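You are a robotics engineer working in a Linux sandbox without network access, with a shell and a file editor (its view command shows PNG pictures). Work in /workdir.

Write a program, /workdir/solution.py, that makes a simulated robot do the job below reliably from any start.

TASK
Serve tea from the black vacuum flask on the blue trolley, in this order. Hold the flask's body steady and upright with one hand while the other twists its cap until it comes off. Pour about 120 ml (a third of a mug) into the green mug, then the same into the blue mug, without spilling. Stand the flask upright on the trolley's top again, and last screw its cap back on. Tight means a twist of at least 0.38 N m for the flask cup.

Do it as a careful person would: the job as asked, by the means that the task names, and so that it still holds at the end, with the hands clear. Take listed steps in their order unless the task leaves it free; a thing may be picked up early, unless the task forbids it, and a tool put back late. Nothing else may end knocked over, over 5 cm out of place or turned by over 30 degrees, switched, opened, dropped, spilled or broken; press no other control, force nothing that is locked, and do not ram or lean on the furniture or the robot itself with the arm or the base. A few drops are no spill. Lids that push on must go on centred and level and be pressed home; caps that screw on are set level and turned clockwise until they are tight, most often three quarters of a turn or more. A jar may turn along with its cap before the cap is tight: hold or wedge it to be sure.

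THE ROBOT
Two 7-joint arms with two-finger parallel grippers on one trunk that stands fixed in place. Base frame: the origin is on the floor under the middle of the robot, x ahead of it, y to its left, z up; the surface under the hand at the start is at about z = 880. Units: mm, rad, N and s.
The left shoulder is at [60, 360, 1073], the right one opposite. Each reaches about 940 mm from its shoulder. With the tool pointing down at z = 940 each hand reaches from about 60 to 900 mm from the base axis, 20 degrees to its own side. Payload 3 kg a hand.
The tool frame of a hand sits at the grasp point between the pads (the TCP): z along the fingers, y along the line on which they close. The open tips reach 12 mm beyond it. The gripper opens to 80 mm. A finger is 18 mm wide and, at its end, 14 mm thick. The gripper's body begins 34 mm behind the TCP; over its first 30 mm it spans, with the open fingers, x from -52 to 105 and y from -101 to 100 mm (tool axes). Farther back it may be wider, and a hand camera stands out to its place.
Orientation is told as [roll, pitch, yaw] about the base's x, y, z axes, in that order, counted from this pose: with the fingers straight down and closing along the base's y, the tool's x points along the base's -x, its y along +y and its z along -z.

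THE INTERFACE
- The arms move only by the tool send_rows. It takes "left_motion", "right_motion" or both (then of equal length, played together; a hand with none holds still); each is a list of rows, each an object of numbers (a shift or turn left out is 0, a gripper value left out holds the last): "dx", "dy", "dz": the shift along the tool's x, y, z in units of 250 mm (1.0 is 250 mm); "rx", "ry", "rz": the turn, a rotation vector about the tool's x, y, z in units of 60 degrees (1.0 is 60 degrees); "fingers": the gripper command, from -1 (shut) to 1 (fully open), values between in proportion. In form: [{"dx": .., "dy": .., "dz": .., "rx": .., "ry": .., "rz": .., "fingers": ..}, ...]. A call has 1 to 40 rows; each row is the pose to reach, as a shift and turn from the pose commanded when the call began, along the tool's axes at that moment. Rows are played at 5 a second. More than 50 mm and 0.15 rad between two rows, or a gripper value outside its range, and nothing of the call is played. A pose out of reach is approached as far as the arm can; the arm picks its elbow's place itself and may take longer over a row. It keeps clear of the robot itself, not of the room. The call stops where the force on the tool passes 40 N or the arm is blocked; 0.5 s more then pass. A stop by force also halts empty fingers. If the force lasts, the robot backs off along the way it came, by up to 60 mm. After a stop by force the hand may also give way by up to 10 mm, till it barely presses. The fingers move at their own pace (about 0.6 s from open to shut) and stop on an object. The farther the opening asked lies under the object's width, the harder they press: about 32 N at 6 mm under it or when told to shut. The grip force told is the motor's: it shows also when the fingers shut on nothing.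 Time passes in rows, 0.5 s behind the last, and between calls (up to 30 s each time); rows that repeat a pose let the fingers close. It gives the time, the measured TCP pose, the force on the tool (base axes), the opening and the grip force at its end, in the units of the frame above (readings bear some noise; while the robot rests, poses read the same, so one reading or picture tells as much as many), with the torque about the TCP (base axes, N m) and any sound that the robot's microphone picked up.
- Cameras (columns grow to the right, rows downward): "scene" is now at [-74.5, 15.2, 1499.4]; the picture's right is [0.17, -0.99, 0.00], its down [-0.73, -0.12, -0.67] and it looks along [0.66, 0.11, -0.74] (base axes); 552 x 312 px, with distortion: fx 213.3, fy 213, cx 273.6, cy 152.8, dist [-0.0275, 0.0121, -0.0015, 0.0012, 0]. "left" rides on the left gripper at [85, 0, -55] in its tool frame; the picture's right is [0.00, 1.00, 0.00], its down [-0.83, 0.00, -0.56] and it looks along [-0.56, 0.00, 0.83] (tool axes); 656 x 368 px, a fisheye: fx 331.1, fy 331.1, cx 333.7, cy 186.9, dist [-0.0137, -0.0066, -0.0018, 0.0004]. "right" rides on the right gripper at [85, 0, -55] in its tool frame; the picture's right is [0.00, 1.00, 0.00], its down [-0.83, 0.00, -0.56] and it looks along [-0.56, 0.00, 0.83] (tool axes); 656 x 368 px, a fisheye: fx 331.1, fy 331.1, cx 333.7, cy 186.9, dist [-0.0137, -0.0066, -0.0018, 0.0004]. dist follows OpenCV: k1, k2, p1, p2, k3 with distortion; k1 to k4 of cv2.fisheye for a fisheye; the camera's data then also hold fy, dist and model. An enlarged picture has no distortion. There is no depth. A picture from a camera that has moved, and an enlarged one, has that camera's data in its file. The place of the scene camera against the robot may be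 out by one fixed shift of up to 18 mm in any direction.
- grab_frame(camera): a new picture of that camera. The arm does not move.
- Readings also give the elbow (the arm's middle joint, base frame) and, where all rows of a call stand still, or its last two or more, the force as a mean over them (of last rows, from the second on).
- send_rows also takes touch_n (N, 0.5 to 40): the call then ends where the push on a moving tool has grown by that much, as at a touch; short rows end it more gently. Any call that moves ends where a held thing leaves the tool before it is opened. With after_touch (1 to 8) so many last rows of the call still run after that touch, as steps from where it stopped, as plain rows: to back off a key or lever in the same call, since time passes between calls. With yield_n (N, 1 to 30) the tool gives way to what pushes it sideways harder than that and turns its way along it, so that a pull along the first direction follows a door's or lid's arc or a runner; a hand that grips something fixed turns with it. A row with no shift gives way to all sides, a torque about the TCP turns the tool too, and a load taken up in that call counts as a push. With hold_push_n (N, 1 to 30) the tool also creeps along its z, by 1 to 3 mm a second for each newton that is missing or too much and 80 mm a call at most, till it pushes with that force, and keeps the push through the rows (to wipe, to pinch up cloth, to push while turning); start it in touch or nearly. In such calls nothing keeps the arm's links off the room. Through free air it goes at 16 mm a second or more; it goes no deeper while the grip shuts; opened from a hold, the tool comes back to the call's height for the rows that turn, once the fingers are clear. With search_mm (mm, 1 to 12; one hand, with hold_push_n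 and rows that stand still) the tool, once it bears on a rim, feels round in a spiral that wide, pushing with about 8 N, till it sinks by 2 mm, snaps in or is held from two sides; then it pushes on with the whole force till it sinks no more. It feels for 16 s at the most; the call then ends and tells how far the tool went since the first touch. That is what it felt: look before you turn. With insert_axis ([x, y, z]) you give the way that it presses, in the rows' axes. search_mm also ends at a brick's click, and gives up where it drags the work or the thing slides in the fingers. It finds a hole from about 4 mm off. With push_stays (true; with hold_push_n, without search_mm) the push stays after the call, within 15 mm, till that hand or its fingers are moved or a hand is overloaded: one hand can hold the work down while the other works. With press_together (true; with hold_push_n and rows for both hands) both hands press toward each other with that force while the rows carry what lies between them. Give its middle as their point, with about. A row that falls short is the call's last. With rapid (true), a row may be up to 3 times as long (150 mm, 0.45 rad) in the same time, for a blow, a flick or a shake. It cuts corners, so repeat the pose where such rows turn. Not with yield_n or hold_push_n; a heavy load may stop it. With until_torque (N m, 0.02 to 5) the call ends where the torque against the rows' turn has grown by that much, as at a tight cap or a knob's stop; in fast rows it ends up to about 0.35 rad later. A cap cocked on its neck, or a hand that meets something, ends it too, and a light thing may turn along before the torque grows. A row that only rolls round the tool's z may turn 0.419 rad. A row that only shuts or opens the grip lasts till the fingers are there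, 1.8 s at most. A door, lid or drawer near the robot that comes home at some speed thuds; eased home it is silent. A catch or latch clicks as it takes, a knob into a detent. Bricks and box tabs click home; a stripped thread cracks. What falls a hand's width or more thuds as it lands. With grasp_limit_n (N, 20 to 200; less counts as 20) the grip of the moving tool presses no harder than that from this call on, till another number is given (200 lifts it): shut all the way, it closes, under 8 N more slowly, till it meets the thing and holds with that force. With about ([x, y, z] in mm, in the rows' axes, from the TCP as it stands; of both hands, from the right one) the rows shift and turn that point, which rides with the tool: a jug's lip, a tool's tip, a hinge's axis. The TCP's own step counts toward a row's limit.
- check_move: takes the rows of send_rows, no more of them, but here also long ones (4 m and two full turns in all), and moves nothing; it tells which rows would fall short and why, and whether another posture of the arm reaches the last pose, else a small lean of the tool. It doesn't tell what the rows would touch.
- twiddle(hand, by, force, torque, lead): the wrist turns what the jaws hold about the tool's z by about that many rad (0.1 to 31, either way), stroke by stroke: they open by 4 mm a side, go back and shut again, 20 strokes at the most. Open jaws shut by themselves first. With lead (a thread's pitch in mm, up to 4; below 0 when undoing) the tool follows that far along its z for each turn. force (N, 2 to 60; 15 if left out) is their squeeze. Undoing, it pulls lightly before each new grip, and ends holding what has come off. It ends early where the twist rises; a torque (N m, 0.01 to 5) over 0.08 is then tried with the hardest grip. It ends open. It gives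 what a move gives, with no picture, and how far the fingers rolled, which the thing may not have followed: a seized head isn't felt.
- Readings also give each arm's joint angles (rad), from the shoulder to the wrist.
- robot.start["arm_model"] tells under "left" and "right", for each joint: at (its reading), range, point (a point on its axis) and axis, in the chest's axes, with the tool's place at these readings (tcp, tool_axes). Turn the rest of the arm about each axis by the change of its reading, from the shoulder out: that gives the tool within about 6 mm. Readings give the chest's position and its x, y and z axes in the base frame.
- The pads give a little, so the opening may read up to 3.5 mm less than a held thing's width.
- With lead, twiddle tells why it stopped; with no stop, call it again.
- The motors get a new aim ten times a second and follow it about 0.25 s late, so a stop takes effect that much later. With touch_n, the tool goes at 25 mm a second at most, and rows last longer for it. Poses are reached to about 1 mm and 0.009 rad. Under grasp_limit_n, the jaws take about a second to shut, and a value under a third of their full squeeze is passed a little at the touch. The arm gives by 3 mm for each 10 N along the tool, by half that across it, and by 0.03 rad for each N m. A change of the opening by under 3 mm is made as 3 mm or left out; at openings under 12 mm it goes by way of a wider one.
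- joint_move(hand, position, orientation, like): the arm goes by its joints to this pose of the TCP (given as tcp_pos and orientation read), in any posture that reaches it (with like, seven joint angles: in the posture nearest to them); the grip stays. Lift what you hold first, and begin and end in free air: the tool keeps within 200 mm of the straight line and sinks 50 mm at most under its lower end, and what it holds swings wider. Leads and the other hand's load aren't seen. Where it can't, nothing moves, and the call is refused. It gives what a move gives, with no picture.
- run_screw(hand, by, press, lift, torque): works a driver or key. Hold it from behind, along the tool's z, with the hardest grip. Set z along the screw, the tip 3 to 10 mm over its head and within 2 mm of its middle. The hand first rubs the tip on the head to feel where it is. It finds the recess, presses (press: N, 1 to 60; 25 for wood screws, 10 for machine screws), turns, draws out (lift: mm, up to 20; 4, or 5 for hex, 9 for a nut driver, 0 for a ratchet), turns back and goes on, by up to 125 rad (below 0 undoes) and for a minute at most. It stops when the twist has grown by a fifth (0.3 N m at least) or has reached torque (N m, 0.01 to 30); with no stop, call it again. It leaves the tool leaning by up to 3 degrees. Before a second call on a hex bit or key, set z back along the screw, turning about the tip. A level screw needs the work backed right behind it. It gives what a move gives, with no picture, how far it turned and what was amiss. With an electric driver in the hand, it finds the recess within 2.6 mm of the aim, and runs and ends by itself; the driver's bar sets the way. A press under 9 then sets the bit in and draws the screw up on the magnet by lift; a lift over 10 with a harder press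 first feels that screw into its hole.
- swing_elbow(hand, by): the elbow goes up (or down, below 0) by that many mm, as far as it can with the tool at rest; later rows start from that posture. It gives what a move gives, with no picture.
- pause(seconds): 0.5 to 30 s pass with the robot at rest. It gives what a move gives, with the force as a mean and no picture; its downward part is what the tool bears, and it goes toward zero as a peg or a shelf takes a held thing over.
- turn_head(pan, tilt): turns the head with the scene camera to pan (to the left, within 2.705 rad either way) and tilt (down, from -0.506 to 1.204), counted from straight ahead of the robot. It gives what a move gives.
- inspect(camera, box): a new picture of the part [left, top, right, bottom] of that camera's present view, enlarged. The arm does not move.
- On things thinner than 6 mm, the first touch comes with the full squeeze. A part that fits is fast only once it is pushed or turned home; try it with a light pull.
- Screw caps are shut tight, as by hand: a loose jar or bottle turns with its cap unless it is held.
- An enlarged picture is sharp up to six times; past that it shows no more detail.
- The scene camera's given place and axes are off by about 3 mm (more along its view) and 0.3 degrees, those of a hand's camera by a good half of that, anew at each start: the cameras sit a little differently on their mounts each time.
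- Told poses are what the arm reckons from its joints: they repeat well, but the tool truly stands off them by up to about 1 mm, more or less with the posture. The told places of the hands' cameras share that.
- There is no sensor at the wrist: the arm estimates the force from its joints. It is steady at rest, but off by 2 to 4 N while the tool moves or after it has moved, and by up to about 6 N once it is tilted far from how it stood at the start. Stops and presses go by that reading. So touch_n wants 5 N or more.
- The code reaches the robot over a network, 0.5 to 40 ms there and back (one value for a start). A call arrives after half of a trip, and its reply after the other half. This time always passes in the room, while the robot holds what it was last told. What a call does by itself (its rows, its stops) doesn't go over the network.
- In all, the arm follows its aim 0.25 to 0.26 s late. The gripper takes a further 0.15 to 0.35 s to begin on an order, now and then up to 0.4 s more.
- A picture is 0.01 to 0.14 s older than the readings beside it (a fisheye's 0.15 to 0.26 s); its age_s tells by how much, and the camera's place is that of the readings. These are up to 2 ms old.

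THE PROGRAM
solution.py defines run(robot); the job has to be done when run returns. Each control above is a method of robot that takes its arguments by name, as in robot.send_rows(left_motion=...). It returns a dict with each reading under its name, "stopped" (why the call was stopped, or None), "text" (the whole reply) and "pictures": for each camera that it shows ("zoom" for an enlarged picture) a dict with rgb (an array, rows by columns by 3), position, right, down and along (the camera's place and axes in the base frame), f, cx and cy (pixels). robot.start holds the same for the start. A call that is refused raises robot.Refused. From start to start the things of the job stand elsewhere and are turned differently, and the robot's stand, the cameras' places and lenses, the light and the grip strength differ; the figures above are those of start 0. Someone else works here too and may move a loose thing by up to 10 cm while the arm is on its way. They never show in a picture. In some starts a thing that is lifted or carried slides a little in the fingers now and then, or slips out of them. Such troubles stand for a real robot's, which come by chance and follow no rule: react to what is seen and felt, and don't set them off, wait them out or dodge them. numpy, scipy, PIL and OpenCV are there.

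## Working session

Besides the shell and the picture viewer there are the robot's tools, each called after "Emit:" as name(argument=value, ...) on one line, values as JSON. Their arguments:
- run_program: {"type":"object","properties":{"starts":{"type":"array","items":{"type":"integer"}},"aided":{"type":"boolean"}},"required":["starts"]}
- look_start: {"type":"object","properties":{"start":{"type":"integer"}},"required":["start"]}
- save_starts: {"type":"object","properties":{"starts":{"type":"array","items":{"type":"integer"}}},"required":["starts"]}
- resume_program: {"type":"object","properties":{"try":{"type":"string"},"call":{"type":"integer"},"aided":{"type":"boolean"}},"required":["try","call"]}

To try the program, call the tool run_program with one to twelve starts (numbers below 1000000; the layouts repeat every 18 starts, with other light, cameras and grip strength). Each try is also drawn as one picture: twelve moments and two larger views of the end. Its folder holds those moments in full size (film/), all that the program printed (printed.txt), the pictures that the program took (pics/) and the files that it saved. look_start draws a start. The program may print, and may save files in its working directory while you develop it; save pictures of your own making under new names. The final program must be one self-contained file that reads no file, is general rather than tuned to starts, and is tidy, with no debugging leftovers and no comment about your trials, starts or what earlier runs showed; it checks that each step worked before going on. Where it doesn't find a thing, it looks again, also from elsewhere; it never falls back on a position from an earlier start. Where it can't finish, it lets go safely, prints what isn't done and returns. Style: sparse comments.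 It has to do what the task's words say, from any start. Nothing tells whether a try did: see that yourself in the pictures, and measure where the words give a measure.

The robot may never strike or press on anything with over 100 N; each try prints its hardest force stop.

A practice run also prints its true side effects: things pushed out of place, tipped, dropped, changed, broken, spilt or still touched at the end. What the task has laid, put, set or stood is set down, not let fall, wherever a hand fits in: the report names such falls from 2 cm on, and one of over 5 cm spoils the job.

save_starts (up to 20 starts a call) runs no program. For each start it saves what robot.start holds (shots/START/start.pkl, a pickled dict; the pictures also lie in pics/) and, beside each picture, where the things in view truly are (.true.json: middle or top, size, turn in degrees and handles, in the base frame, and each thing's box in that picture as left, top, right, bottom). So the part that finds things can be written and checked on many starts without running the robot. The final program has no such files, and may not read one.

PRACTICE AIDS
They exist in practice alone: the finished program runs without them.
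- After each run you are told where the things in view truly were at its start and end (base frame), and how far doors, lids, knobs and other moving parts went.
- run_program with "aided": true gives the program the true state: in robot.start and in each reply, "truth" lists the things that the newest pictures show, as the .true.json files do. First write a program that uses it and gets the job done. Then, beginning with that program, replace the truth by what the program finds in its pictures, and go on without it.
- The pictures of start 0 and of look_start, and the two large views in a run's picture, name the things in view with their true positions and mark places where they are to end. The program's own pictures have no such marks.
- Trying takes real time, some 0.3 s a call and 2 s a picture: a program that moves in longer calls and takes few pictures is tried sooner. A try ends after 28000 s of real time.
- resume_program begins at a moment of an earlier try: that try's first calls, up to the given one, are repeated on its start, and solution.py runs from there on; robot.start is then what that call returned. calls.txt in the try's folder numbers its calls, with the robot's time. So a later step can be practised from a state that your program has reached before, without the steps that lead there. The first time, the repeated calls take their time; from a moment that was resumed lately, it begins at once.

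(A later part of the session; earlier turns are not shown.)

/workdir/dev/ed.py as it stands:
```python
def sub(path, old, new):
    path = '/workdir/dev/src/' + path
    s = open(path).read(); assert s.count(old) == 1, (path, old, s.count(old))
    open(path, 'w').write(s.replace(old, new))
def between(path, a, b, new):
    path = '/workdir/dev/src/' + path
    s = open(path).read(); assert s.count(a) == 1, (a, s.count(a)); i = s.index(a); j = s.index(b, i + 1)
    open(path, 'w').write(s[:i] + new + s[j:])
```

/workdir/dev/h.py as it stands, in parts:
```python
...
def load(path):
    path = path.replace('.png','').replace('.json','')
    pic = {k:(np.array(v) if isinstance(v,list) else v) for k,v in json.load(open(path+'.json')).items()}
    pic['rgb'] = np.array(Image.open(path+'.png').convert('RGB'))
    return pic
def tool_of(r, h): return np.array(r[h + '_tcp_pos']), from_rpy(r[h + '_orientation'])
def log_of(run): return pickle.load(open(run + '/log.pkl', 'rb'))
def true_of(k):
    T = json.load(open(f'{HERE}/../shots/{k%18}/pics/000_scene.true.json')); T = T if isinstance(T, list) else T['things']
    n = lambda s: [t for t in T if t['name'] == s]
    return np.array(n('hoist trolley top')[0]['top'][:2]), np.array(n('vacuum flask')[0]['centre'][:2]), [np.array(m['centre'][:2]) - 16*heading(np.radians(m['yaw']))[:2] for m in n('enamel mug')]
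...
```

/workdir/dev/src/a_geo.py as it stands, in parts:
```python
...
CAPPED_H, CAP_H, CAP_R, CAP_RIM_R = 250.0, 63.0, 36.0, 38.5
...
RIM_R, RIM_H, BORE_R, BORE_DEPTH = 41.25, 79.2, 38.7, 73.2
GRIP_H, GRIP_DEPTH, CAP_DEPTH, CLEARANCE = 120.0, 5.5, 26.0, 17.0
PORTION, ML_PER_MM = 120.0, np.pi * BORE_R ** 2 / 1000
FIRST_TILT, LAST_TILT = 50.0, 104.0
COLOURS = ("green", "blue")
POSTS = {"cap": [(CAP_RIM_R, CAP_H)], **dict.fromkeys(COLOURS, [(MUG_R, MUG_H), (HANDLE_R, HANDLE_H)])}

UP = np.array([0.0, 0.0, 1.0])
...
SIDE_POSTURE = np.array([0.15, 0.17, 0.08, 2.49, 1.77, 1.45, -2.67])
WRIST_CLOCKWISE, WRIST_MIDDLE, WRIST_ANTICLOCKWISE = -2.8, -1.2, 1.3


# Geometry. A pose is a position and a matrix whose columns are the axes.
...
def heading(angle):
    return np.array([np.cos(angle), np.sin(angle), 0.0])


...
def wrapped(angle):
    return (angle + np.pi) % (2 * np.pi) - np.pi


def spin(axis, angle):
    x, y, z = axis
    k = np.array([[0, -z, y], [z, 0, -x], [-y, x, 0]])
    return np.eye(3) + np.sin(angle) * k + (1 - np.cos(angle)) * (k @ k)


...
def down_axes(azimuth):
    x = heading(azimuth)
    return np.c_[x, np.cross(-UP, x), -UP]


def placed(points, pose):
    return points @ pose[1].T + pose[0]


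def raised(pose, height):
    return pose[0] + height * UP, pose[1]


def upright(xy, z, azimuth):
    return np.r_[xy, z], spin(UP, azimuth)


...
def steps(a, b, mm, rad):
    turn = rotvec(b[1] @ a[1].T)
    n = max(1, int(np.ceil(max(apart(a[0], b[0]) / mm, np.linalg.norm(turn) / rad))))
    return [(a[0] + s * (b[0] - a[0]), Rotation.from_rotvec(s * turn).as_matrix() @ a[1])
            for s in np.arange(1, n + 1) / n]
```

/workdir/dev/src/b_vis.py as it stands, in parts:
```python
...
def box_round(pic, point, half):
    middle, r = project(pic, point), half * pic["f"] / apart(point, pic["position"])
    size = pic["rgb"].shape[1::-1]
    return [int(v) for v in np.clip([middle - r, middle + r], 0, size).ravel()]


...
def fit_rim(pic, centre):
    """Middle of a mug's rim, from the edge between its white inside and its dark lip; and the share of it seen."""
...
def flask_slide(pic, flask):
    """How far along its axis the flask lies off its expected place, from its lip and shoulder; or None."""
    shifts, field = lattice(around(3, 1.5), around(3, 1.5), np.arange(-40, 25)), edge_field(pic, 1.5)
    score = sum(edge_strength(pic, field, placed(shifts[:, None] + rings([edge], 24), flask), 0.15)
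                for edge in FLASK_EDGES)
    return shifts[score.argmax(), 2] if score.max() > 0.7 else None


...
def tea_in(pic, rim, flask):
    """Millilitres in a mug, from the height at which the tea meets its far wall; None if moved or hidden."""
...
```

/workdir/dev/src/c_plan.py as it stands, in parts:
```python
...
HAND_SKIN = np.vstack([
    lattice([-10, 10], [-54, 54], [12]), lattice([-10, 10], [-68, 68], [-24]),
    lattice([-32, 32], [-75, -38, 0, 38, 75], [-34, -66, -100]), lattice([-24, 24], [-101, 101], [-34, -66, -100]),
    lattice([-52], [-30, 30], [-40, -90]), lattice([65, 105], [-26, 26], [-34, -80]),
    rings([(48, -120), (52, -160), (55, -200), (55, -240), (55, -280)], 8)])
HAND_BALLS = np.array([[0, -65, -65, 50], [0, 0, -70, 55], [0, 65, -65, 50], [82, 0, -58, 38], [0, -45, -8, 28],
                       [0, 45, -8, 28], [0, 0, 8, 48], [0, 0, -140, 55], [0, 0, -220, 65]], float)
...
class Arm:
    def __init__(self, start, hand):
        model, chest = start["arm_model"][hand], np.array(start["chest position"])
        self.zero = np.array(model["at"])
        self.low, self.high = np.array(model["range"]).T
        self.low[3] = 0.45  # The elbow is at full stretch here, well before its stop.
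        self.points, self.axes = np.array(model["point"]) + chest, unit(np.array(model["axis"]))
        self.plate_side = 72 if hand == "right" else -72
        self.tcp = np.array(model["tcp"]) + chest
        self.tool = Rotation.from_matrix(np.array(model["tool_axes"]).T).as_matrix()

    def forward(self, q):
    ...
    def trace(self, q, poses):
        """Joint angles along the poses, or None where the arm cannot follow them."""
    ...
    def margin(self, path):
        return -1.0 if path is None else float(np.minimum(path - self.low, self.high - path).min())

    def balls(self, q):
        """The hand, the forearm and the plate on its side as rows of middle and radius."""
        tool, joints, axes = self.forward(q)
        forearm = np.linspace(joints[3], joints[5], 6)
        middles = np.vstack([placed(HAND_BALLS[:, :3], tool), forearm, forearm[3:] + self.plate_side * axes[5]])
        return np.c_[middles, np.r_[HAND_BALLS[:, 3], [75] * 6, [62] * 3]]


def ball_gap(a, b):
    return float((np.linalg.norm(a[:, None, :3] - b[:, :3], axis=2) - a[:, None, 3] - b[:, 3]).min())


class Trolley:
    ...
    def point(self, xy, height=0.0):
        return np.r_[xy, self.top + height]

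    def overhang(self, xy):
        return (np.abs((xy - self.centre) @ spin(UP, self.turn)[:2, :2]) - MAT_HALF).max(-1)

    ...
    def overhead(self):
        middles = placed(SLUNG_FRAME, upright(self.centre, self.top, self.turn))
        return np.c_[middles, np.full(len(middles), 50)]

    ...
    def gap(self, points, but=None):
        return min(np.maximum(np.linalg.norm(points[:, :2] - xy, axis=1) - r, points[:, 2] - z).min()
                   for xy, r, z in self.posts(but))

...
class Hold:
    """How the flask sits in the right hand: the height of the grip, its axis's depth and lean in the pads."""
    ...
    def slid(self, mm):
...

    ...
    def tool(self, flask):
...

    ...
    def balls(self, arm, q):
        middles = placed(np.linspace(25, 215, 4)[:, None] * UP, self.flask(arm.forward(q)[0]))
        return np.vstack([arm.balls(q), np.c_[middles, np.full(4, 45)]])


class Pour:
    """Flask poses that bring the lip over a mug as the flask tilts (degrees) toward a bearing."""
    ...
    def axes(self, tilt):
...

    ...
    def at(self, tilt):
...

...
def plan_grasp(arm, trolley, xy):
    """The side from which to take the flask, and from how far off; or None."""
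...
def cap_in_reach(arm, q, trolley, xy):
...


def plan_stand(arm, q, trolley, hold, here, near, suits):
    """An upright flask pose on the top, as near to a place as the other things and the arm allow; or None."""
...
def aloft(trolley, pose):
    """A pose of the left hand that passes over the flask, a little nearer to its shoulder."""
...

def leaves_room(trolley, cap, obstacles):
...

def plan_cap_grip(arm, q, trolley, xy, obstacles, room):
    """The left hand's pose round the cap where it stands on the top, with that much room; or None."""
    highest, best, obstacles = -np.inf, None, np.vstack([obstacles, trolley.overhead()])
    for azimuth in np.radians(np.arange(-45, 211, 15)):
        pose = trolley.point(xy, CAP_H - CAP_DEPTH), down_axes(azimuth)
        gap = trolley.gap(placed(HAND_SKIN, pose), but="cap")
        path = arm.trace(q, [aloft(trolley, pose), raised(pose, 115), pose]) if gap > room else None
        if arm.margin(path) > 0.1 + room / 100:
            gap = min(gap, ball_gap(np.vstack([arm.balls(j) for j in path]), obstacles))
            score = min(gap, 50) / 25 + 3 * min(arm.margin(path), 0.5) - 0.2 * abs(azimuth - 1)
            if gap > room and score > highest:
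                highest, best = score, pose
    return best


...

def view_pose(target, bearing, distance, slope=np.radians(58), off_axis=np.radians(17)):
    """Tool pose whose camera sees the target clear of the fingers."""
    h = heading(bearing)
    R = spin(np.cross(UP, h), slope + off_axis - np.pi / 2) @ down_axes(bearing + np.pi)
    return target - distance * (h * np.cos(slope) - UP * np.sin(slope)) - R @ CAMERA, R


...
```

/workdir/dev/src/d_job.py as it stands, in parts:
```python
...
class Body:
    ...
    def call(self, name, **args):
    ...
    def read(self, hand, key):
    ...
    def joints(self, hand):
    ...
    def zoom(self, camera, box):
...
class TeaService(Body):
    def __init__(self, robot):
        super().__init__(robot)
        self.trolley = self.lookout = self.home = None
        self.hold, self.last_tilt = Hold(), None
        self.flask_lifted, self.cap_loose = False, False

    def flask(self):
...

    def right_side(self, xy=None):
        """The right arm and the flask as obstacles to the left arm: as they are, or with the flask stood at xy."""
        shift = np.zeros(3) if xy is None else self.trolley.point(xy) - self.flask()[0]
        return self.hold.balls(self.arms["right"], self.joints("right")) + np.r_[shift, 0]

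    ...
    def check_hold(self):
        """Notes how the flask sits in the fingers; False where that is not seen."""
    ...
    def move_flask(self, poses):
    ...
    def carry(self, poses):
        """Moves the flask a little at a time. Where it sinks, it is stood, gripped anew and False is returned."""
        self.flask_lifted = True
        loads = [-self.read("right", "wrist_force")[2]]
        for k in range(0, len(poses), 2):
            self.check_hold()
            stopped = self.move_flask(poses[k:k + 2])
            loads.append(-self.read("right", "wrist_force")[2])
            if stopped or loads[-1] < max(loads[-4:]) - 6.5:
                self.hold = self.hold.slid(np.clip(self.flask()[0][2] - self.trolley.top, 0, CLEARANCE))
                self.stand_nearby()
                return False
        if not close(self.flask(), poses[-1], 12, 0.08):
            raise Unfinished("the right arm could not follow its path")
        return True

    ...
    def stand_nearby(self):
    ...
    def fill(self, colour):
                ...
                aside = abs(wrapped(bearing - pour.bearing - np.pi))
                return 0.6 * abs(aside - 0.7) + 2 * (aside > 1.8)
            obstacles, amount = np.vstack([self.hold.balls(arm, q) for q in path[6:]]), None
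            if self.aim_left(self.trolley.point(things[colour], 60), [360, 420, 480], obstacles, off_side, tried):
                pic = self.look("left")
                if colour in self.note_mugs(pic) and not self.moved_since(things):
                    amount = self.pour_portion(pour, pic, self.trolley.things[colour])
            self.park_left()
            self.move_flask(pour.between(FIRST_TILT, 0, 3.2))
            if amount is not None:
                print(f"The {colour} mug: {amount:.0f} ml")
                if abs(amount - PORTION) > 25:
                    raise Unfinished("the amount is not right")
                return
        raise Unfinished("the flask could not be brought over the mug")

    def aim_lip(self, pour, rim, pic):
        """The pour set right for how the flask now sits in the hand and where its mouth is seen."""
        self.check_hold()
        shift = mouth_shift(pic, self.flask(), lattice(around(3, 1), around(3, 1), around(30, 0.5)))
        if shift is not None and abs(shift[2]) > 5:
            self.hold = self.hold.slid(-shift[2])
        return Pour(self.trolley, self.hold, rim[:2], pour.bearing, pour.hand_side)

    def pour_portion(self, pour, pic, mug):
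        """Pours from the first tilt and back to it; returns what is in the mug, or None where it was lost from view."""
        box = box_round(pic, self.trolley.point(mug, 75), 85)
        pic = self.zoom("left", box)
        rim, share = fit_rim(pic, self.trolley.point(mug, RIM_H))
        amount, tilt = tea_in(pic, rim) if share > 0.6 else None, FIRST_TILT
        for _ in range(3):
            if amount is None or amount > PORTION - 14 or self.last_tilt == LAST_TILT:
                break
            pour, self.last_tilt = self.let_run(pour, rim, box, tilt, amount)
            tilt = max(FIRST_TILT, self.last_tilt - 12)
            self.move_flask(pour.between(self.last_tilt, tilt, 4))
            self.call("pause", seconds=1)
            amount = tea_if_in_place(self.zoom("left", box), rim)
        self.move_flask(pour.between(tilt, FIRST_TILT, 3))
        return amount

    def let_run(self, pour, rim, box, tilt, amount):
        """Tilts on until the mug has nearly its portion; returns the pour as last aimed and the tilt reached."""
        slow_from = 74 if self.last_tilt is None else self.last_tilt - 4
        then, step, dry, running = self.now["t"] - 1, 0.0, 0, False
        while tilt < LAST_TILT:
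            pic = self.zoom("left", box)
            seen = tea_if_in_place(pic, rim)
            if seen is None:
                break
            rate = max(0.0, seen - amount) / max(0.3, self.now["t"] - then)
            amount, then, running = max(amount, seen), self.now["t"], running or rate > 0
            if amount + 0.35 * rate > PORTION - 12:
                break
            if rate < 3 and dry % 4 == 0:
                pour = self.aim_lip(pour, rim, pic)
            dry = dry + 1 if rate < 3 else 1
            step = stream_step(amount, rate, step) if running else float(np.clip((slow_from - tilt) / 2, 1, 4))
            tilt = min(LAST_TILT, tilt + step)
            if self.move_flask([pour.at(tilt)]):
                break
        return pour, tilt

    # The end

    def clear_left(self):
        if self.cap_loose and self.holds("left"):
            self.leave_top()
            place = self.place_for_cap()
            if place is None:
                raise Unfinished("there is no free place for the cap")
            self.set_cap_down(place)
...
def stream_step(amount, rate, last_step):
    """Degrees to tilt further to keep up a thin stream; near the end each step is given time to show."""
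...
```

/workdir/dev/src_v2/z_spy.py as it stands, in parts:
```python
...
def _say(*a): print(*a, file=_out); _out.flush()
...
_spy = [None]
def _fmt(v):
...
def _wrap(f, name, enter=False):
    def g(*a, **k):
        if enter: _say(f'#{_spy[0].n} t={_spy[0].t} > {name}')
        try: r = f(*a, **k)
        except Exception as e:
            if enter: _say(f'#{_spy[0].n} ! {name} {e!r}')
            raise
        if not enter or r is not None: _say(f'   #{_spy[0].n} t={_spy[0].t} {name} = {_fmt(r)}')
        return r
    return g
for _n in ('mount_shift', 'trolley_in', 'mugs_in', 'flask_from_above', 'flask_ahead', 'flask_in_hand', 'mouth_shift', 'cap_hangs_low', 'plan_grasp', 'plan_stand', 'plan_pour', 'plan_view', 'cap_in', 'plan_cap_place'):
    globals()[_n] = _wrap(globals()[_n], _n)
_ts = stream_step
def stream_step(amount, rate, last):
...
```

```bash
cd /workdir/dev; python3 - <<'E'
from ed import *
sub('d_job.py','self.hold, self.last_tilt = Hold(), None','self.hold, self.steepest = Hold(), 0.0')
sub('d_job.py','''    def right_side(self''','''    def tilt(self):
        return float(np.degrees(np.arccos(self.flask()[1][2, 2])))

    def right_side(self''')
sub('d_job.py','''            self.check_hold()
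            things = dict(self.trolley.things)
            plan = plan_pour''','''            self.check_hold()
            if self.hold.depth > GRIP_DEPTH + 2.5:
                self.stand_nearby()
            things = dict(self.trolley.things)
            plan = plan_pour''')
sub('d_job.py','self.move_flask(pour.between(FIRST_TILT, 0, 3.2))','self.carry(pour.between(FIRST_TILT, 0, 3.6))')
between('d_job.py','    def aim_lip','    # The end','''    def aim_lip(self, pour, rim, pic):
        """The pour set right for how the flask now sits in the hand."""
        slide = flask_slide(pic, self.flask()) if self.check_hold() else None
        if slide is not None and abs(slide) > 6:
            self.hold = self.hold.slid(-slide)
        return Pour(self.trolley, self.hold, rim[:2], pour.bearing, pour.hand_side)

    def pour_portion(self, pour, pic, mug):
        """Pours from the first tilt and back to it; returns what is in the mug, or None where it was lost from view."""
        box = box_round(pic, self.trolley.point(mug, 75), 85)
        pic = self.zoom("left", box)
        rim, share = fit_rim(pic, self.trolley.point(mug, RIM_H))
        amount = tea_in(pic, rim, self.flask()) if share > 0.6 else None
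        for _ in range(3):
            if amount is None or amount > PORTION - 14 or self.steepest == LAST_TILT:
                break
            pour = self.let_run(pour, rim, box, amount)
            self.move_flask(pour.between(self.tilt(), max(FIRST_TILT, self.tilt() - 12), 4))
            self.call("pause", seconds=1)
            self.check_hold()
            amount = tea_in(self.zoom("left", box), rim, self.flask())
        self.move_flask(pour.between(self.tilt(), FIRST_TILT, 3))
        return amount

    def let_run(self, pour, rim, box, amount):
        """Tilts on until the mug has nearly its portion; returns the pour as last aimed."""
        tilt, then, step, running = self.tilt(), self.now["t"] - 1, 0.0, False
        while tilt < LAST_TILT:
            pic = self.zoom("left", box)
            seen = tea_in(pic, rim, self.flask())
            if seen is None:
                break
            rate = max(0.0, seen - amount) / max(0.3, self.now["t"] - then)
            amount, then, running = max(amount, seen), self.now["t"], running or rate > 0
            if amount + 0.35 * rate > PORTION - 12:
                break
            if rate < 3:
                before = self.tilt()
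                pour = self.aim_lip(pour, rim, pic)
                tilt += self.tilt() - before
            dry_step = float(np.clip((max(74, self.steepest - 4) - tilt) / 2, 1, 4))
            step = stream_step(amount, rate, step) if running else dry_step
            tilt = min(LAST_TILT, tilt + step)
            self.steepest = max(self.steepest, tilt)
            if self.move_flask([pour.at(tilt)]):
                break
        return pour

''')
s=open('src/z_spy.py').read()
s=s.replace("'flask_in_hand', 'mouth_shift',","'flask_slide',")
s=s.replace("_ts = stream_step","""_fh = flask_in_hand; _fl = [None]
def flask_in_hand(pic, tool, play):
    r = _fh(pic, tool, play); v = None if r is None else np.r_[r[0], 60*r[1]]
    if v is None or _fl[0] is None or np.abs(v - _fl[0]).max() > 1.5: _say(f'   #{_spy[0].n} t={_spy[0].t} flask_in_hand = {_fmt(r)}'); _fl[0] = v
    return r
_ts = stream_step""")
s=s.replace("        if not enter or r is not None:","        if name == 'flask_slide' and (r is None or abs(r) <= 6): return r\n        if not enter or r is not None:")
open('src/z_spy.py','w').write(s)
E
./build.sh dev; for f in ../runs/0{15,19,22}*/dev.txt; do grep -m1 " ml " $f | awk '{printf "%s ", $4}'; done; echo; python3 t20.py | cut -c1-260
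```

```text
1478 solution.py
50.0 50.0 50.0 50.0 50.0 50.0 50.0 92.3 84.8 83.1 83.1 84.6 93.1 94.3 91.9 83.3 84.7 91.7 93.8 85.2 82.8 82.7 83.1 
0 [475. -66.] az 90 NO CAP PLACE 8.4s | [70. 45.] lift 9 up 17 view (30, 360) | [20. 45.] lift 9 up 0 view (60, 360)  | end (array([0., 0.]), 90) 9.7s
1 [463. -77.] az 90 CAP d 228 sw 85 edge 201 az -30 1.5s | [80. 45.] lift 9 up 17 view (-30, 360) | [40. 45.] lift 9 up 0 view (-10, 360)  pick True | end (array([0., 0.]), 90) 2.8s
2 [377. -89.] az 90 CAP d 141 sw 104 edge 91 az 105 1.0s | [150. -30.] lift 9 up 92 view (-40, 360) | [150. -30.] lift 9 up 0 view (-50, 420)  pick True | end (array([0., 0.]), 90) 2.5s
3 [ 480. -142.] az 90 CAP d 253 sw 68 edge 136 az -15 1.0s | [90. 45.] lift 9 up 17 view (30, 420) | [20. 45.] lift 9 up 0 view (80, 360)  pick True | end (array([0., 0.]), 90) 2.3s
4 [ 350. -212.] az 115 CAP d 255 sw 69 edge 196 az -165 0.9s | [80. 45.] lift 9 up 17 view (-30, 360) | [20. 45.] lift 9 up 0 view (60, 360)  pick True | end (array([0., 0.]), 90) 2.2s
5 [ 396. -183.] az 105 CAP d 341 sw 104 edge 127 az 120 0.9s | [70. 45.] lift 9 up 17 view (50, 360) | [10. 45.] lift 9 up 0 view (90, 360)  pick True | end (array([0., 0.]), 90) 2.2s
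6 [ 451. -213.] az 90 CAP d 243 sw 206 edge 135 az 105 0.5s | [50. 60.] lift 9 up 17 view (40, 360) | [10. 75.] lift 9 up 0 view (90, 360)  pick True | end (array([0., 0.]), 90) 1.4s
7 [623. -39.] az 90 CAP d 300 sw 209 edge 63 az 135 1.5s | [70. 45.] lift 9 up 17 view (40, 360) | [100. -45.] lift 9 up 0 view (30, 360)  pick True | end (array([0., 0.]), 90) 3.2s
8 [ 435. -159.] az 95 CAP d 224 sw 92 edge 125 az 90 1.2s | [60. 45.] lift 9 up 17 view (40, 360) | [80. 30.] lift 10 up 0 view (50, 420)  pick True | end (array([0., 0.]), 90) 2.4s
9 [432. -56.] az 95 CAP d 160 sw 71 edge 66 az 75 0.8s | [30. 45.] lift 9 up 17 view (40, 360) | [10. 45.] lift 9 up 0 view (100, 420)  pick True | end (array([0., 0.]), 90) 1.9s
10 [ 538. -221.] az 90 -> [ 518. -181.] CAP d 251 sw 81 edge 82 az -165 1.0s | [60. 45.] lift 9 up 17 view (-30, 360) | [30. 45.] lift 9 up 0 view (50, 360)  pick True | end (array([0., 0.]), 90) 2.3s
11 [ 337. -176.] az 120 CAP d 412 sw 76 edge 130 az -15 1.5s | [70. 45.] lift 9 up 17 view (40, 360) | [120. -45.] lift 9 up 0 view (-40, 360)  pick True | end (array([0., 0.]), 90) 2.9s
12 [ 501. -172.] az 90 CAP d 269 sw 87 edge 176 az -15 1.9s | [50. 45.] lift 9 up 17 view (30, 360) | [ 90. -45.] lift 9 up 0 view (70, 480)  pick True | end (array([0., 0.]), 90) 3.7s
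13 [ 556. -123.] az 90 CAP d 200 sw 79 edge 177 az 30 1.0s | [90. 45.] lift 9 up 17 view (30, 420) | [100. -45.] lift 9 up 0 view (30, 360)  pick True | end (array([0., 0.]), 90) 2.4s
14 [ 504. -115.] az 90 CAP d 283 sw 195 edge 69 az 90 1.2s | [60. 45.] lift 9 up 17 view (-30, 360) | [30. 45.] lift 9 up 0 view (50, 360)  pick True | end (array([0., 0.]), 90) 2.5s
15 [ 467. -102.] az 90 CAP d 297 sw 205 edge 106 az 75 0.8s | [60. 45.] lift 9 up 17 view (40, 360) | [30. 45.] lift 9 up 0 view (50, 360)  pick True | end (array([0., 0.]), 90) 2.0s
16 [ 538. -232.] az 90 -> [ 498. -192.] CAP d 267 sw 72 edge 86 az 45 4.1s | [90. 45.] lift 9 up 17 view (30, 360) | [30. 45.] lift 9 up 0 view (50, 360)  pick True | end (array([0., 0.]), 90) 5.8s
17 [481. -98.] az 90 CAP d 198 sw 69 edge 212 az 0 1.2s | [70. 45.] lift 9 up 17 view (40, 360) | [100. -45.] lift 9 up 0 view (20, 360)  pick True | end (array([0., 0.]), 90) 2.6s
```

```bash
cd /workdir/dev; cat > t41.py <<'E'
from h import *
k=int(sys.argv[1])
def survey(tr): return view_pose(tr.point(tr.centre - [45, 0], 40), -np.pi/2, 540, 1.08, 0.47)
s = pickle.load(open(f'../shots/{k}/start.pkl', 'rb')); c, f, ms = true_of(k); print(c,f,ms)
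Ra, La = Arm(s, 'right'), Arm(s, 'left'); tr = Trolley(c, 0.); tr.top = 883.; tr.things = dict(zip(COLOURS, ms))
az, so = plan_grasp(Ra, tr, f); here = upright(f, 883, az); hold = Hold(); q = Ra.trace(SIDE_POSTURE, [hold.tool(here)])[-1]
ql = La.trace(np.array(s['left_joint angles']), steps(tool_of(s, 'left'), survey(tr), 70, 0.3))[-1]
obs=hold.balls(Ra,q)
for x in np.arange(c[0]+240,c[0]-241,-30):
    row=''
    for y in np.arange(c[1]+180,c[1]-181,-30):
        xy=np.array([x,y]); best=(-99,' ')
        if not leaves_room(tr,xy,obs): row+='   R '; continue
        if tr.gap(tr.point(xy)[None])<CAP_RIM_R+10: row+='   M '; continue
        for a in np.radians(np.arange(-45,211,15)):
            pose=tr.point(xy,CAP_H-CAP_DEPTH),down_axes(a); g=tr.gap(placed(HAND_SKIN,pose),but='cap')
            path=La.trace(ql,[aloft(tr,pose),raised(pose,115),pose])
            if La.margin(path)<0.22: continue
            B=np.vstack([La.balls(j) for j in path]); best=max(best,min((g,'m'),(ball_gap(B,obs),'r'),(ball_gap(B,tr.overhead()),'f')))
        row+=f'{best[0]:4.0f}{best[1]}'
    print(x,row)
E
python3 t41.py 0; grep plan_cap_place ../runs/019_start0/dev.txt
```

```text
[650. -20.] [475. -66.] [array([496.41, 158.38]), array([719.  ,  82.72])]
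890.0  -99  -99  -99  -99  -99  -99  -99  -99  -99  -99  -99  -99  -99 
860.0  -99  -99  -99  -99  -99  -99  -99  -99  -99  -99  -99  -99  -99 
830.0  -99    M    M    M    M  -99  -99  -99  -99  -99  -99  -99  -99 
800.0    M    M    M    M    M    M  -99  -99  -99  -99  -99  -99  -99 
770.0    M    M    M    M    M    M    M  -99  -99  -99  -99  -99  -99 
740.0    M    M    M    M    M    M    M  -99  -99  -99  -99  -99  -99 
710.0    M    M    M    M    M    M    M   -7r -99  -99  -99  -99  -99 
680.0    M    M    M    M    M    M    M  -13r -32r -50r -99  -99  -99 
650.0    M    M    M    M    M    M  -21r -33r   R    R    R    R    R 
620.0   -3m   M    M    M    M    M  -38r   R    R    R    R    R    R 
590.0    M    M    M   -3m  -3m -24r   R    R    R    R    R    R    R 
560.0    M    M    M    M   -3m   R    R    R    R    R    R    R    R 
530.0    M    M    M    M    R    R    R    R    R    R    R    R    R 
500.0    M    M    M    M    R    R    R    R    R    R    R    R    R 
470.0    M    M    M    M    R    R    R    R    R    R    R    R    R 
440.0    M    M    M    M    R    R    R    R    R    R    R    R    R 
410.0    M    M    M   -3m   R    R    R    R    R    R    R    R    R 
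   #30 t=31.7 plan_cap_place = ([694.37 -86.17 922.52], ..)
```

```bash
cd /workdir/dev; python3 - <<'E'
from ed import *
sub('c_plan.py','''        middles = placed(np.linspace(25, 215, 4)[:, None] * UP, self.flask(arm.forward(q)[0]))
        return np.vstack([arm.balls(q), np.c_[middles, np.full(4, 45)]])''','''        middles = placed(np.outer([25, 70, 115, 160, 220], UP), self.flask(arm.forward(q)[0]))
        return np.vstack([arm.balls(q), np.c_[middles, [45, 45, 45, 45, 32]]])''')
E
cat > t42.py <<'E'
from h import *
st=pickle.load(open('../shots/1/start.pkl','rb')); arms={h:Arm(st,h) for h in ('left','right')}
for run in sorted(glob.glob('../runs/022_*')+glob.glob('../runs/019_*')):
    L=log_of(run); out=[]
    for r in L:
        if r['left_tcp_pos'][2]<960:
            ql,qr=np.array(r['left_joint angles']),np.array(r['right_joint angles'])
            B=arms['left'].balls(ql); O=Hold().balls(arms['right'],qr)
            out.append((round(ball_gap(B[-3:],O)),round(ball_gap(B[:-3],O)),r['n'],r['left_elbow'],r['left_tcp_pos']))
    print(run[8:],min(out) if out else None)
L=log_of('../runs/022_start19')
for r in L:
    if r['n'] in (56,57,58,59,261,262,263,264):
        ql,qr=np.array(r['left_joint angles']),np.array(r['right_joint angles'])
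        print(r['n'],round(ball_gap(arms['left'].balls(ql)[-3:],Hold().balls(arms['right'],qr))))
E
python3 t42.py; python3 t41.py 0
```

```text
019_start0 (-27, 25, 58, [324.8, 212.1, 1194.1], [694.0, -86.2, 923.6])
019_start3 (143, 113, 270, [194.1, 306.1, 1365.9], [560.5, 139.9, 922.1])
019_start6 (162, 110, 265, [129.9, 306.1, 1387.1], [430.1, 66.8, 921.3])
019_start8 (14, 30, 58, [302.9, 207.0, 1229.0], [635.6, -120.0, 922.3])
022_start19 (-7, 35, 262, [288.9, 231.0, 1265.8], [651.9, -53.7, 931.7])
022_start20 (46, 5, 325, [139.8, 286.0, 1380.9], [420.8, 16.7, 921.7])
022_start22 (110, 149, 271, [198.9, 269.1, 1354.0], [530.1, 27.6, 921.8])
022_start23 (179, 193, 308, [256.9, 296.1, 1326.0], [636.5, 96.6, 923.6])
022_start25 (276, 191, 277, [63.9, 333.9, 1399.1], [383.0, 142.4, 920.7])
022_start27 (96, 51, 58, [125.1, 320.2, 1390.2], [452.2, 123.7, 922.3])
022_start28 (228, 86, 282, [121.1, 302.9, 1389.1], [398.5, 39.4, 921.8])
022_start29 (207, 258, 294, [289.1, 290.8, 1294.9], [699.5, 124.1, 921.2])
022_start30 (110, 114, 60, [301.1, 272.0, 1274.9], [680.8, 27.5, 920.9])
022_start31 (120, 47, 280, [209.0, 286.0, 1353.9], [559.7, 75.1, 921.1])
022_start32 (207, 57, 258, [90.9, 306.0, 1393.9], [364.9, 45.0, 922.2])
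022_start33 (162, 94, 58, [107.7, 320.0, 1394.0], [426.7, 118.1, 920.9])
56 62
57 -6
58 -5
59 -5
261 11
262 -7
263 -6
264 10
[650. -20.] [475. -66.] [array([496.41, 158.38]), array([719.  ,  82.72])]
890.0  -99  -99  -99  -99  -99  -99  -99  -99  -99  -99  -99  -99  -99 
860.0  -99  -99  -99  -99  -99  -99  -99  -99  -99  -99  -99  -99  -99 
830.0  -99    M    M    M    M  -99  -99  -99  -99  -99  -99  -99  -99 
800.0    M    M    M    M    M    M  -99  -99  -99  -99  -99  -99  -99 
770.0    M    M    M    M    M    M    M  -99  -99  -99  -99  -99  -99 
740.0    M    M    M    M    M    M    M  -99  -99  -99  -99  -99  -99 
710.0    M    M    M    M    M    M    M   -3m -99  -99  -99  -99  -99 
680.0    M    M    M    M    M    M    M   -3m -22r -40r -99  -99  -99 
650.0    M    M    M    M    M    M  -13r -22r   R    R    R    R    R 
620.0   -3m   M    M    M    M    M  -27r   R    R    R    R    R    R 
590.0    M    M    M   -3m  -3m -13r   R    R    R    R    R    R    R 
560.0    M    M    M    M   -3m   R    R    R    R    R    R    R    R 
530.0    M    M    M    M    R    R    R    R    R    R    R    R    R 
500.0    M    M    M    M    R    R    R    R    R    R    R    R    R 
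470.0    M    M    M    M    R    R    R    R    R    R    R    R    R 
440.0    M    M    M    M    R    R    R    R    R    R    R    R    R 
410.0    M    M    M   -3m   R    R    R    R    R    R    R    R    R 
```

```bash
cd /workdir/dev; python3 - <<'E'
from ed import *
sub('c_plan.py','self.plate_side = 72 if hand == "right" else -72','self.mirror = 1 if hand == "right" else -1')
sub('c_plan.py','''        forearm = np.linspace(joints[3], joints[5], 6)
        middles = np.vstack([placed(HAND_BALLS[:, :3], tool), forearm, forearm[3:] + self.plate_side * axes[5]])
        return np.c_[middles, np.r_[HAND_BALLS[:, 3], [75] * 6, [62] * 3]]
''','''        plate = joints[5] + self.mirror * (72 * axes[5] - np.outer([0, 65, 130], axes[4]))
        middles = np.vstack([placed(HAND_BALLS[:, :3], tool), np.linspace(joints[3], joints[5], 6), plate])
        return np.c_[middles, np.r_[HAND_BALLS[:, 3], [75] * 6, 62, 56, 48]]
''')
E
cat >> t42.py <<'E'
for run,n in (('019_start0',58),('022_start19',262)):
    r=[r for r in log_of('../runs/'+run) if r['n']==n][0]
    ql,qr=np.array(r['left_joint angles']),np.array(r['right_joint angles']); a=arms['left'].balls(ql)[-3:]; b=Hold().balls(arms['right'],qr)
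    print((np.linalg.norm(a[:, None, :3] - b[:, :3], axis=2) - a[:, None, 3] - b[:, 3]).round()); 
    _,P,A=arms['left'].forward(ql); d=b[-1,:3]+18*UP-P[5]; print(d@A[4],-d@A[5],d@np.cross(A[4],A[5]))
E
python3 t42.py | tail -24; grep -n "leant" ../runs/019_start0/dev.txt
```

```text
022_start25 (276, 191, 277, [63.9, 333.9, 1399.1], [383.0, 142.4, 920.7])
022_start27 (96, 51, 58, [125.1, 320.2, 1390.2], [452.2, 123.7, 922.3])
022_start28 (228, 86, 282, [121.1, 302.9, 1389.1], [398.5, 39.4, 921.8])
022_start29 (217, 258, 294, [289.1, 290.8, 1294.9], [699.5, 124.1, 921.2])
022_start30 (110, 114, 60, [301.1, 272.0, 1274.9], [680.8, 27.5, 920.9])
022_start31 (120, 47, 280, [209.0, 286.0, 1353.9], [559.7, 75.1, 921.1])
022_start32 (207, 57, 258, [90.9, 306.0, 1393.9], [364.9, 45.0, 922.2])
022_start33 (162, 94, 58, [107.7, 320.0, 1394.0], [426.7, 118.1, 920.9])
56 62
57 -6
58 -5
59 -5
261 11
262 -7
263 -6
264 10
[[ 30.  57. 107. 137.  49. 106.  55.  92. 139. 400. 330. 264. 204. 152. 114.  90. 121. 167. 138.  98.  62.  30.  17.]
 [ 70.  78. 110. 160.  69. 102.  58. 122. 175. 384. 318. 257. 204. 162. 137. 125. 143. 178. 151. 108.  66.  25.  -7.]
 [125. 119. 135. 198. 114. 122.  87. 168. 224. 378. 317. 263. 218. 188. 175. 173. 182. 206. 181. 138.  95.  54.  17.]]
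82.16854726958195 130.78972452199878 38.52435328827314
[[ 51.  65. 104. 143.  50.  93.  43. 112. 166. 390. 323. 261. 206. 162. 134. 121. 143. 181. 133.  91.  51.  15.  -7.]
 [107. 106. 128. 185.  97. 114.  74. 156. 212. 374. 313. 258. 212. 180. 166. 162. 171. 198. 168. 125.  83.  42.   8.]
 [172. 161. 169. 238. 158. 155. 125. 211. 267. 367. 313. 267. 232. 213. 212. 214. 214. 229. 217. 174. 133.  94.  59.]]
28.78055368583953 141.23585332443758 33.1351574446566
```

```bash
cd /workdir/dev; python3 - <<'E'
from ed import *
sub('a_geo.py','POSTS = {"cap": [(CAP_RIM_R, CAP_H)],','SLANTS = np.radians([32, -58])\nPOSTS = {"cap": [(48, 2 * CAP_R)],')
between('c_plan.py','def plan_cap_grip','def view_pose','''def cap_grip(trolley, xy, azimuth, lying=False, slant=0.0):
    """The left hand's pose round the cap on the top, leaning toward its camera's side by the slant."""
    side = np.sign(slant) * heading(azimuth)
    if lying:
        offset = 21 * side + (CAP_R + 7) * UP
    else:
        offset = 8 * side + (CAP_H - (10 if slant else CAP_DEPTH)) * UP
    return trolley.point(xy) + offset, spin(np.cross(UP, heading(azimuth)), slant) @ down_axes(azimuth)


def plan_cap_grip(arm, q, trolley, xy, obstacles, room, azimuths=WRIST_AZIMUTHS, slants=()):
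    """The best azimuth for the left hand at a place on the top, with that much room; or None."""
    highest, best, obstacles = -np.inf, None, np.vstack([obstacles, trolley.overhead()])
    for azimuth in azimuths:
        poses = [cap_grip(trolley, xy, azimuth)] + [cap_grip(trolley, xy, azimuth, True, s) for s in slants]
        gap = trolley.gap(np.vstack([placed(HAND_SKIN, pose) for pose in poses]), but="cap")
        path = arm.trace(q, [aloft(trolley, poses[0]), raised(poses[0], 115), *poses]) if gap > room else None
        if arm.margin(path) > 0.1 + room / 100:
            gap = min(gap, ball_gap(np.vstack([arm.balls(j) for j in path]), obstacles))
            score = min(gap, 50) / 25 + 3 * min(arm.margin(path), 0.5) - 0.2 * abs(wrapped(azimuth - 1))
            if gap > room and score > highest:
                highest, best = score, azimuth
    return best


def plan_cap_place(arm, q, trolley, near, shunned, obstacles, slants=()):
    """A place and an azimuth for the cap: near a point, away from the shunned ones and from the edges; or None."""
    places = trolley.places(near, 20, 50)
    costs = (np.linalg.norm(places - near, axis=1) + 1.5 * np.maximum(0, 110 + trolley.overhang(places))
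             + 8 * np.maximum(0, 70 - KDTree(shunned[:, :2]).query(places)[0]))
    for xy in places[np.argsort(costs)]:
        if leaves_room(trolley, xy, obstacles) and trolley.gap(trolley.point(xy)[None], but="cap") > CAP_RIM_R + 10:
            azimuth = plan_cap_grip(arm, q, trolley, xy, obstacles, 12, slants=slants)
            if azimuth is not None:
                return xy, azimuth
    return None


''')
sub('a_geo.py','WRIST_ANTICLOCKWISE = -2.8, -1.2, 1.3\n','WRIST_ANTICLOCKWISE = -2.8, -1.2, 1.3\nWRIST_AZIMUTHS = np.radians(np.arange(-45, 196, 15))\n')
E
cat > t43.py <<'E'
from h import *
rng = np.random.default_rng(0)
def survey(tr): return view_pose(tr.point(tr.centre - [45, 0], 40), -np.pi/2, 540, 1.08, 0.47)
for k in range(int(sys.argv[1]),18,2):
    s = pickle.load(open(f'../shots/{k}/start.pkl', 'rb')); c, f, ms = true_of(k)
    Ra, La = Arm(s, 'right'), Arm(s, 'left'); tr = Trolley(c, 0.); tr.top = 883.; tr.things = dict(zip(COLOURS, ms))
    az, so = plan_grasp(Ra, tr, f); here = upright(f, 883, az); hold = Hold(); q = Ra.trace(SIDE_POSTURE, [hold.tool(here)])[-1]
    ql = La.trace(np.array(s['left_joint angles']), steps(tool_of(s, 'left'), survey(tr), 70, 0.3))[-1]
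    out=f'{k} '
    for name,near in (('home',f),('right',f-[0,120]),('corner',np.r_[c[0]-230,c[1]-180])):
        sp=plan_stand(Ra,q,tr,hold,here,near,lambda xy: cap_in_reach(La,ql,tr,xy)); q2=Ra.trace(q,steps(hold.tool(here),hold.tool(sp),60,.25))[-1]
        t=time.time(); p=plan_cap_place(La,ql,tr,c,sp[0][None],hold.balls(Ra,q2),SLANTS); t=time.time()-t
        p0=plan_cap_place(La,ql,tr,c,sp[0][None],hold.balls(Ra,q2))
        out+=f'| {name} {sp[0][:2].round()} {"ok" if p0 else "NONE"} {p and (p[0].round(),round(np.degrees(p[1])))} {t:.1f}s '
    print(out,flush=True)
E
(python3 t43.py 0 > /tmp/a.txt & python3 t43.py 1 > /tmp/b.txt; wait); sort -n /tmp/a.txt /tmp/b.txt | sed 's/array//g'
```

```text
0 | home [475. -66.] NONE None 4.6s | right [ 475. -186.] ok None 5.8s | corner [ 440. -180.] ok None 6.8s 
1 | home [463. -77.] ok None 8.0s | right [ 463. -177.] ok None 9.4s | corner [ 390. -180.] ok (([560., -60.]), 0) 0.2s 
2 | home [337. -89.] ok (([770.,  50.]), 60) 2.8s | right [ 377. -229.] ok (([350.,  70.]), 60) 1.7s | corner [ 340. -230.] ok (([350.,  70.]), 60) 1.7s 
3 | home [ 480. -122.] ok None 1.9s | right [ 480. -122.] ok None 1.9s | corner [ 440. -130.] ok None 2.7s 
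4 | home [ 350. -172.] ok (([610., 140.]), 30) 0.7s | right [ 350. -172.] ok (([610., 140.]), 30) 0.7s | corner [ 340. -180.] ok (([610., 140.]), 30) 0.9s 
5 | home [ 436. -183.] ok None 0.8s | right [ 436. -183.] ok None 0.8s | corner [ 440. -180.] ok None 0.7s 
6 | home [ 411. -173.] ok (([700.,  60.]), 60) 0.4s | right [ 411. -173.] ok (([700.,  60.]), 60) 0.4s | corner [ 390. -180.] ok (([700.,  60.]), 60) 0.4s 
7 | home [623. -39.] ok None 1.1s | right [ 583. -119.] ok None 2.8s | corner [ 390. -180.] ok None 6.6s 
8 | home [ 435. -159.] ok (([760.,  40.]), 60) 1.6s | right [ 435. -179.] ok (([760.,  20.]), 60) 1.3s | corner [ 390. -180.] ok (([760.,  20.]), 60) 1.3s 
9 | home [432. -56.] ok (([430., 120.]), 15) 0.9s | right [ 432. -176.] ok (([510.,   0.]), 0) 0.3s | corner [ 440. -180.] ok (([510.,   0.]), 0) 0.3s 
10 | home [ 518. -181.] ok None 1.0s | right [ 458. -221.] ok None 1.1s | corner [ 390. -230.] ok (([380., -50.]), 0) 1.0s 
11 | home [ 377. -136.] ok (([700.,  30.]), 45) 0.4s | right [ 377. -136.] ok (([700.,  30.]), 45) 0.4s | corner [ 390. -130.] ok (([700.,  30.]), 45) 0.4s 
12 | home [ 501. -172.] ok None 6.0s | right [ 501. -172.] ok None 6.1s | corner [ 440. -180.] ok None 6.9s 
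13 | home [ 556. -123.] ok (([600.,  50.]), 0) 0.2s | right [ 556. -123.] ok (([600.,  50.]), 0) 0.2s | corner [ 390. -130.] ok (([600.,  30.]), 0) 0.0s 
14 | home [ 504. -115.] ok None 0.5s | right [ 504. -195.] ok None 0.9s | corner [ 390. -230.] ok None 1.3s 
15 | home [ 467. -122.] ok None 1.9s | right [ 467. -182.] ok None 2.0s | corner [ 440. -180.] ok None 2.0s 
16 | home [ 498. -192.] ok None 4.7s | right [ 478. -212.] ok (([490.,  90.]), 120) 4.0s | corner [ 340. -230.] ok (([530., -90.]), 195) 0.3s 
17 | home [481. -98.] ok None 5.1s | right [ 481. -138.] ok None 5.3s | corner [ 390. -130.] ok None 5.7s 
```

```bash
cd /workdir/dev; sed -i 's/^rng = .*/SLANTS=np.radians([float(x) for x in sys.argv[2:]])/' t43.py; sed -i "s/for name,near in (('home',f),('right',f-\[0,120\]),/for name,near in (('home',f),/" t43.py; for sl in "30 -40" "25 -35"; do (python3 t43.py 0 $sl > /tmp/a.txt & python3 t43.py 1 $sl > /tmp/b.txt; wait); sort -n /tmp/a.txt /tmp/b.txt | sed 's/array//g'; done
```

```text
0 | home [475. -66.] NONE None 4.9s | corner [ 440. -180.] ok (([570., -40.]), -45) 0.2s 
1 | home [463. -77.] ok (([800., 120.]), 75) 6.7s | corner [ 390. -180.] ok (([600., -60.]), 0) 0.1s 
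2 | home [337. -89.] ok (([730.,  50.]), 45) 1.0s | corner [ 340. -230.] ok (([730.,  50.]), 45) 1.1s 
3 | home [ 480. -122.] ok None 2.2s | corner [ 440. -130.] ok (([590., -30.]), -45) 0.2s 
4 | home [ 350. -172.] ok (([590., 120.]), 30) 0.8s | corner [ 340. -180.] ok (([490., -80.]), -45) 0.2s 
5 | home [ 436. -183.] ok None 0.9s | corner [ 440. -180.] ok None 0.8s 
6 | home [ 411. -173.] ok (([680.,  40.]), 60) 0.2s | corner [ 390. -180.] ok (([680.,  40.]), 60) 0.1s 
7 | home [623. -39.] ok None 1.2s | corner [ 390. -180.] ok (([700., -60.]), 45) 0.7s 
8 | home [ 435. -159.] ok (([720.,  40.]), 45) 0.4s | corner [ 390. -180.] ok (([720., -40.]), 60) 0.2s 
9 | home [432. -56.] ok (([470., 120.]), 180) 0.4s | corner [ 440. -180.] ok (([530., -20.]), 135) 0.2s 
10 | home [ 518. -181.] ok None 1.2s | corner [ 390. -230.] ok (([380., -50.]), 0) 1.1s 
11 | home [ 377. -136.] ok (([620., -30.]), 195) 0.1s | corner [ 390. -130.] ok (([620., -30.]), 195) 0.1s 
12 | home [ 501. -172.] ok None 6.6s | corner [ 440. -180.] ok None 7.5s 
13 | home [ 556. -123.] ok (([600.,  50.]), 0) 0.3s | corner [ 390. -130.] ok (([600.,  30.]), 15) 0.1s 
14 | home [ 504. -115.] ok None 0.5s | corner [ 390. -230.] ok None 1.5s 
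15 | home [ 467. -122.] ok (([770., 140.]), 60) 0.9s | corner [ 440. -180.] ok (([770., 140.]), 60) 0.9s 
16 | home [ 498. -192.] ok (([530., -10.]), -15) 0.4s | corner [ 340. -230.] ok (([550., -70.]), 15) 0.1s 
17 | home [481. -98.] ok None 5.7s | corner [ 390. -130.] ok (([660.,  30.]), 90) 0.1s 
0 | home [475. -66.] NONE None 5.0s | corner [ 440. -180.] ok (([590., -60.]), -45) 0.1s 
1 | home [463. -77.] ok (([780.,  60.]), 60) 3.8s | corner [ 390. -180.] ok (([600., -60.]), 0) 0.1s 
2 | home [337. -89.] ok (([710., -70.]), 60) 0.2s | corner [ 340. -230.] ok (([710., -70.]), 60) 0.2s 
3 | home [ 480. -122.] ok (([590.,  30.]), 195) 0.1s | corner [ 440. -130.] ok (([590.,  30.]), 195) 0.1s 
4 | home [ 350. -172.] ok (([510., -20.]), -45) 0.0s | corner [ 340. -180.] ok (([510., -20.]), -45) 0.0s 
5 | home [ 436. -183.] ok (([690., 140.]), 105) 0.7s | corner [ 440. -180.] ok (([690., 140.]), 105) 0.7s 
6 | home [ 411. -173.] ok (([660.,  20.]), 15) 0.1s | corner [ 390. -180.] ok (([660.,  20.]), 15) 0.1s 
7 | home [623. -39.] ok None 1.1s | corner [ 390. -180.] ok (([700., -60.]), 45) 0.7s 
8 | home [ 435. -159.] ok (([700.,  40.]), 30) 0.2s | corner [ 390. -180.] ok (([700.,  40.]), 30) 0.2s 
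9 | home [432. -56.] ok (([490., 120.]), 180) 0.4s | corner [ 440. -180.] ok (([550., -40.]), 135) 0.1s 
10 | home [ 518. -181.] ok (([380., -50.]), 0) 0.6s | corner [ 390. -230.] ok (([380., -50.]), 0) 1.1s 
11 | home [ 377. -136.] ok (([620., -30.]), 0) 0.1s | corner [ 390. -130.] ok (([620., -30.]), 0) 0.1s 
12 | home [ 501. -172.] ok None 6.6s | corner [ 440. -180.] ok None 7.8s 
13 | home [ 556. -123.] ok (([600.,  50.]), -15) 0.2s | corner [ 390. -130.] ok (([600.,  30.]), -30) 0.1s 
14 | home [ 504. -115.] ok None 0.7s | corner [ 390. -230.] ok None 1.9s 
15 | home [ 467. -122.] ok (([790., 100.]), 60) 0.2s | corner [ 440. -180.] ok (([790., 100.]), 60) 0.2s 
16 | home [ 498. -192.] ok (([530., -10.]), -15) 0.5s | corner [ 340. -230.] ok (([550., -70.]), -30) 0.1s 
17 | home [481. -98.] ok (([660.,  30.]), 0) 0.1s | corner [ 390. -130.] ok (([640.,  10.]), -15) 0.0s 
```

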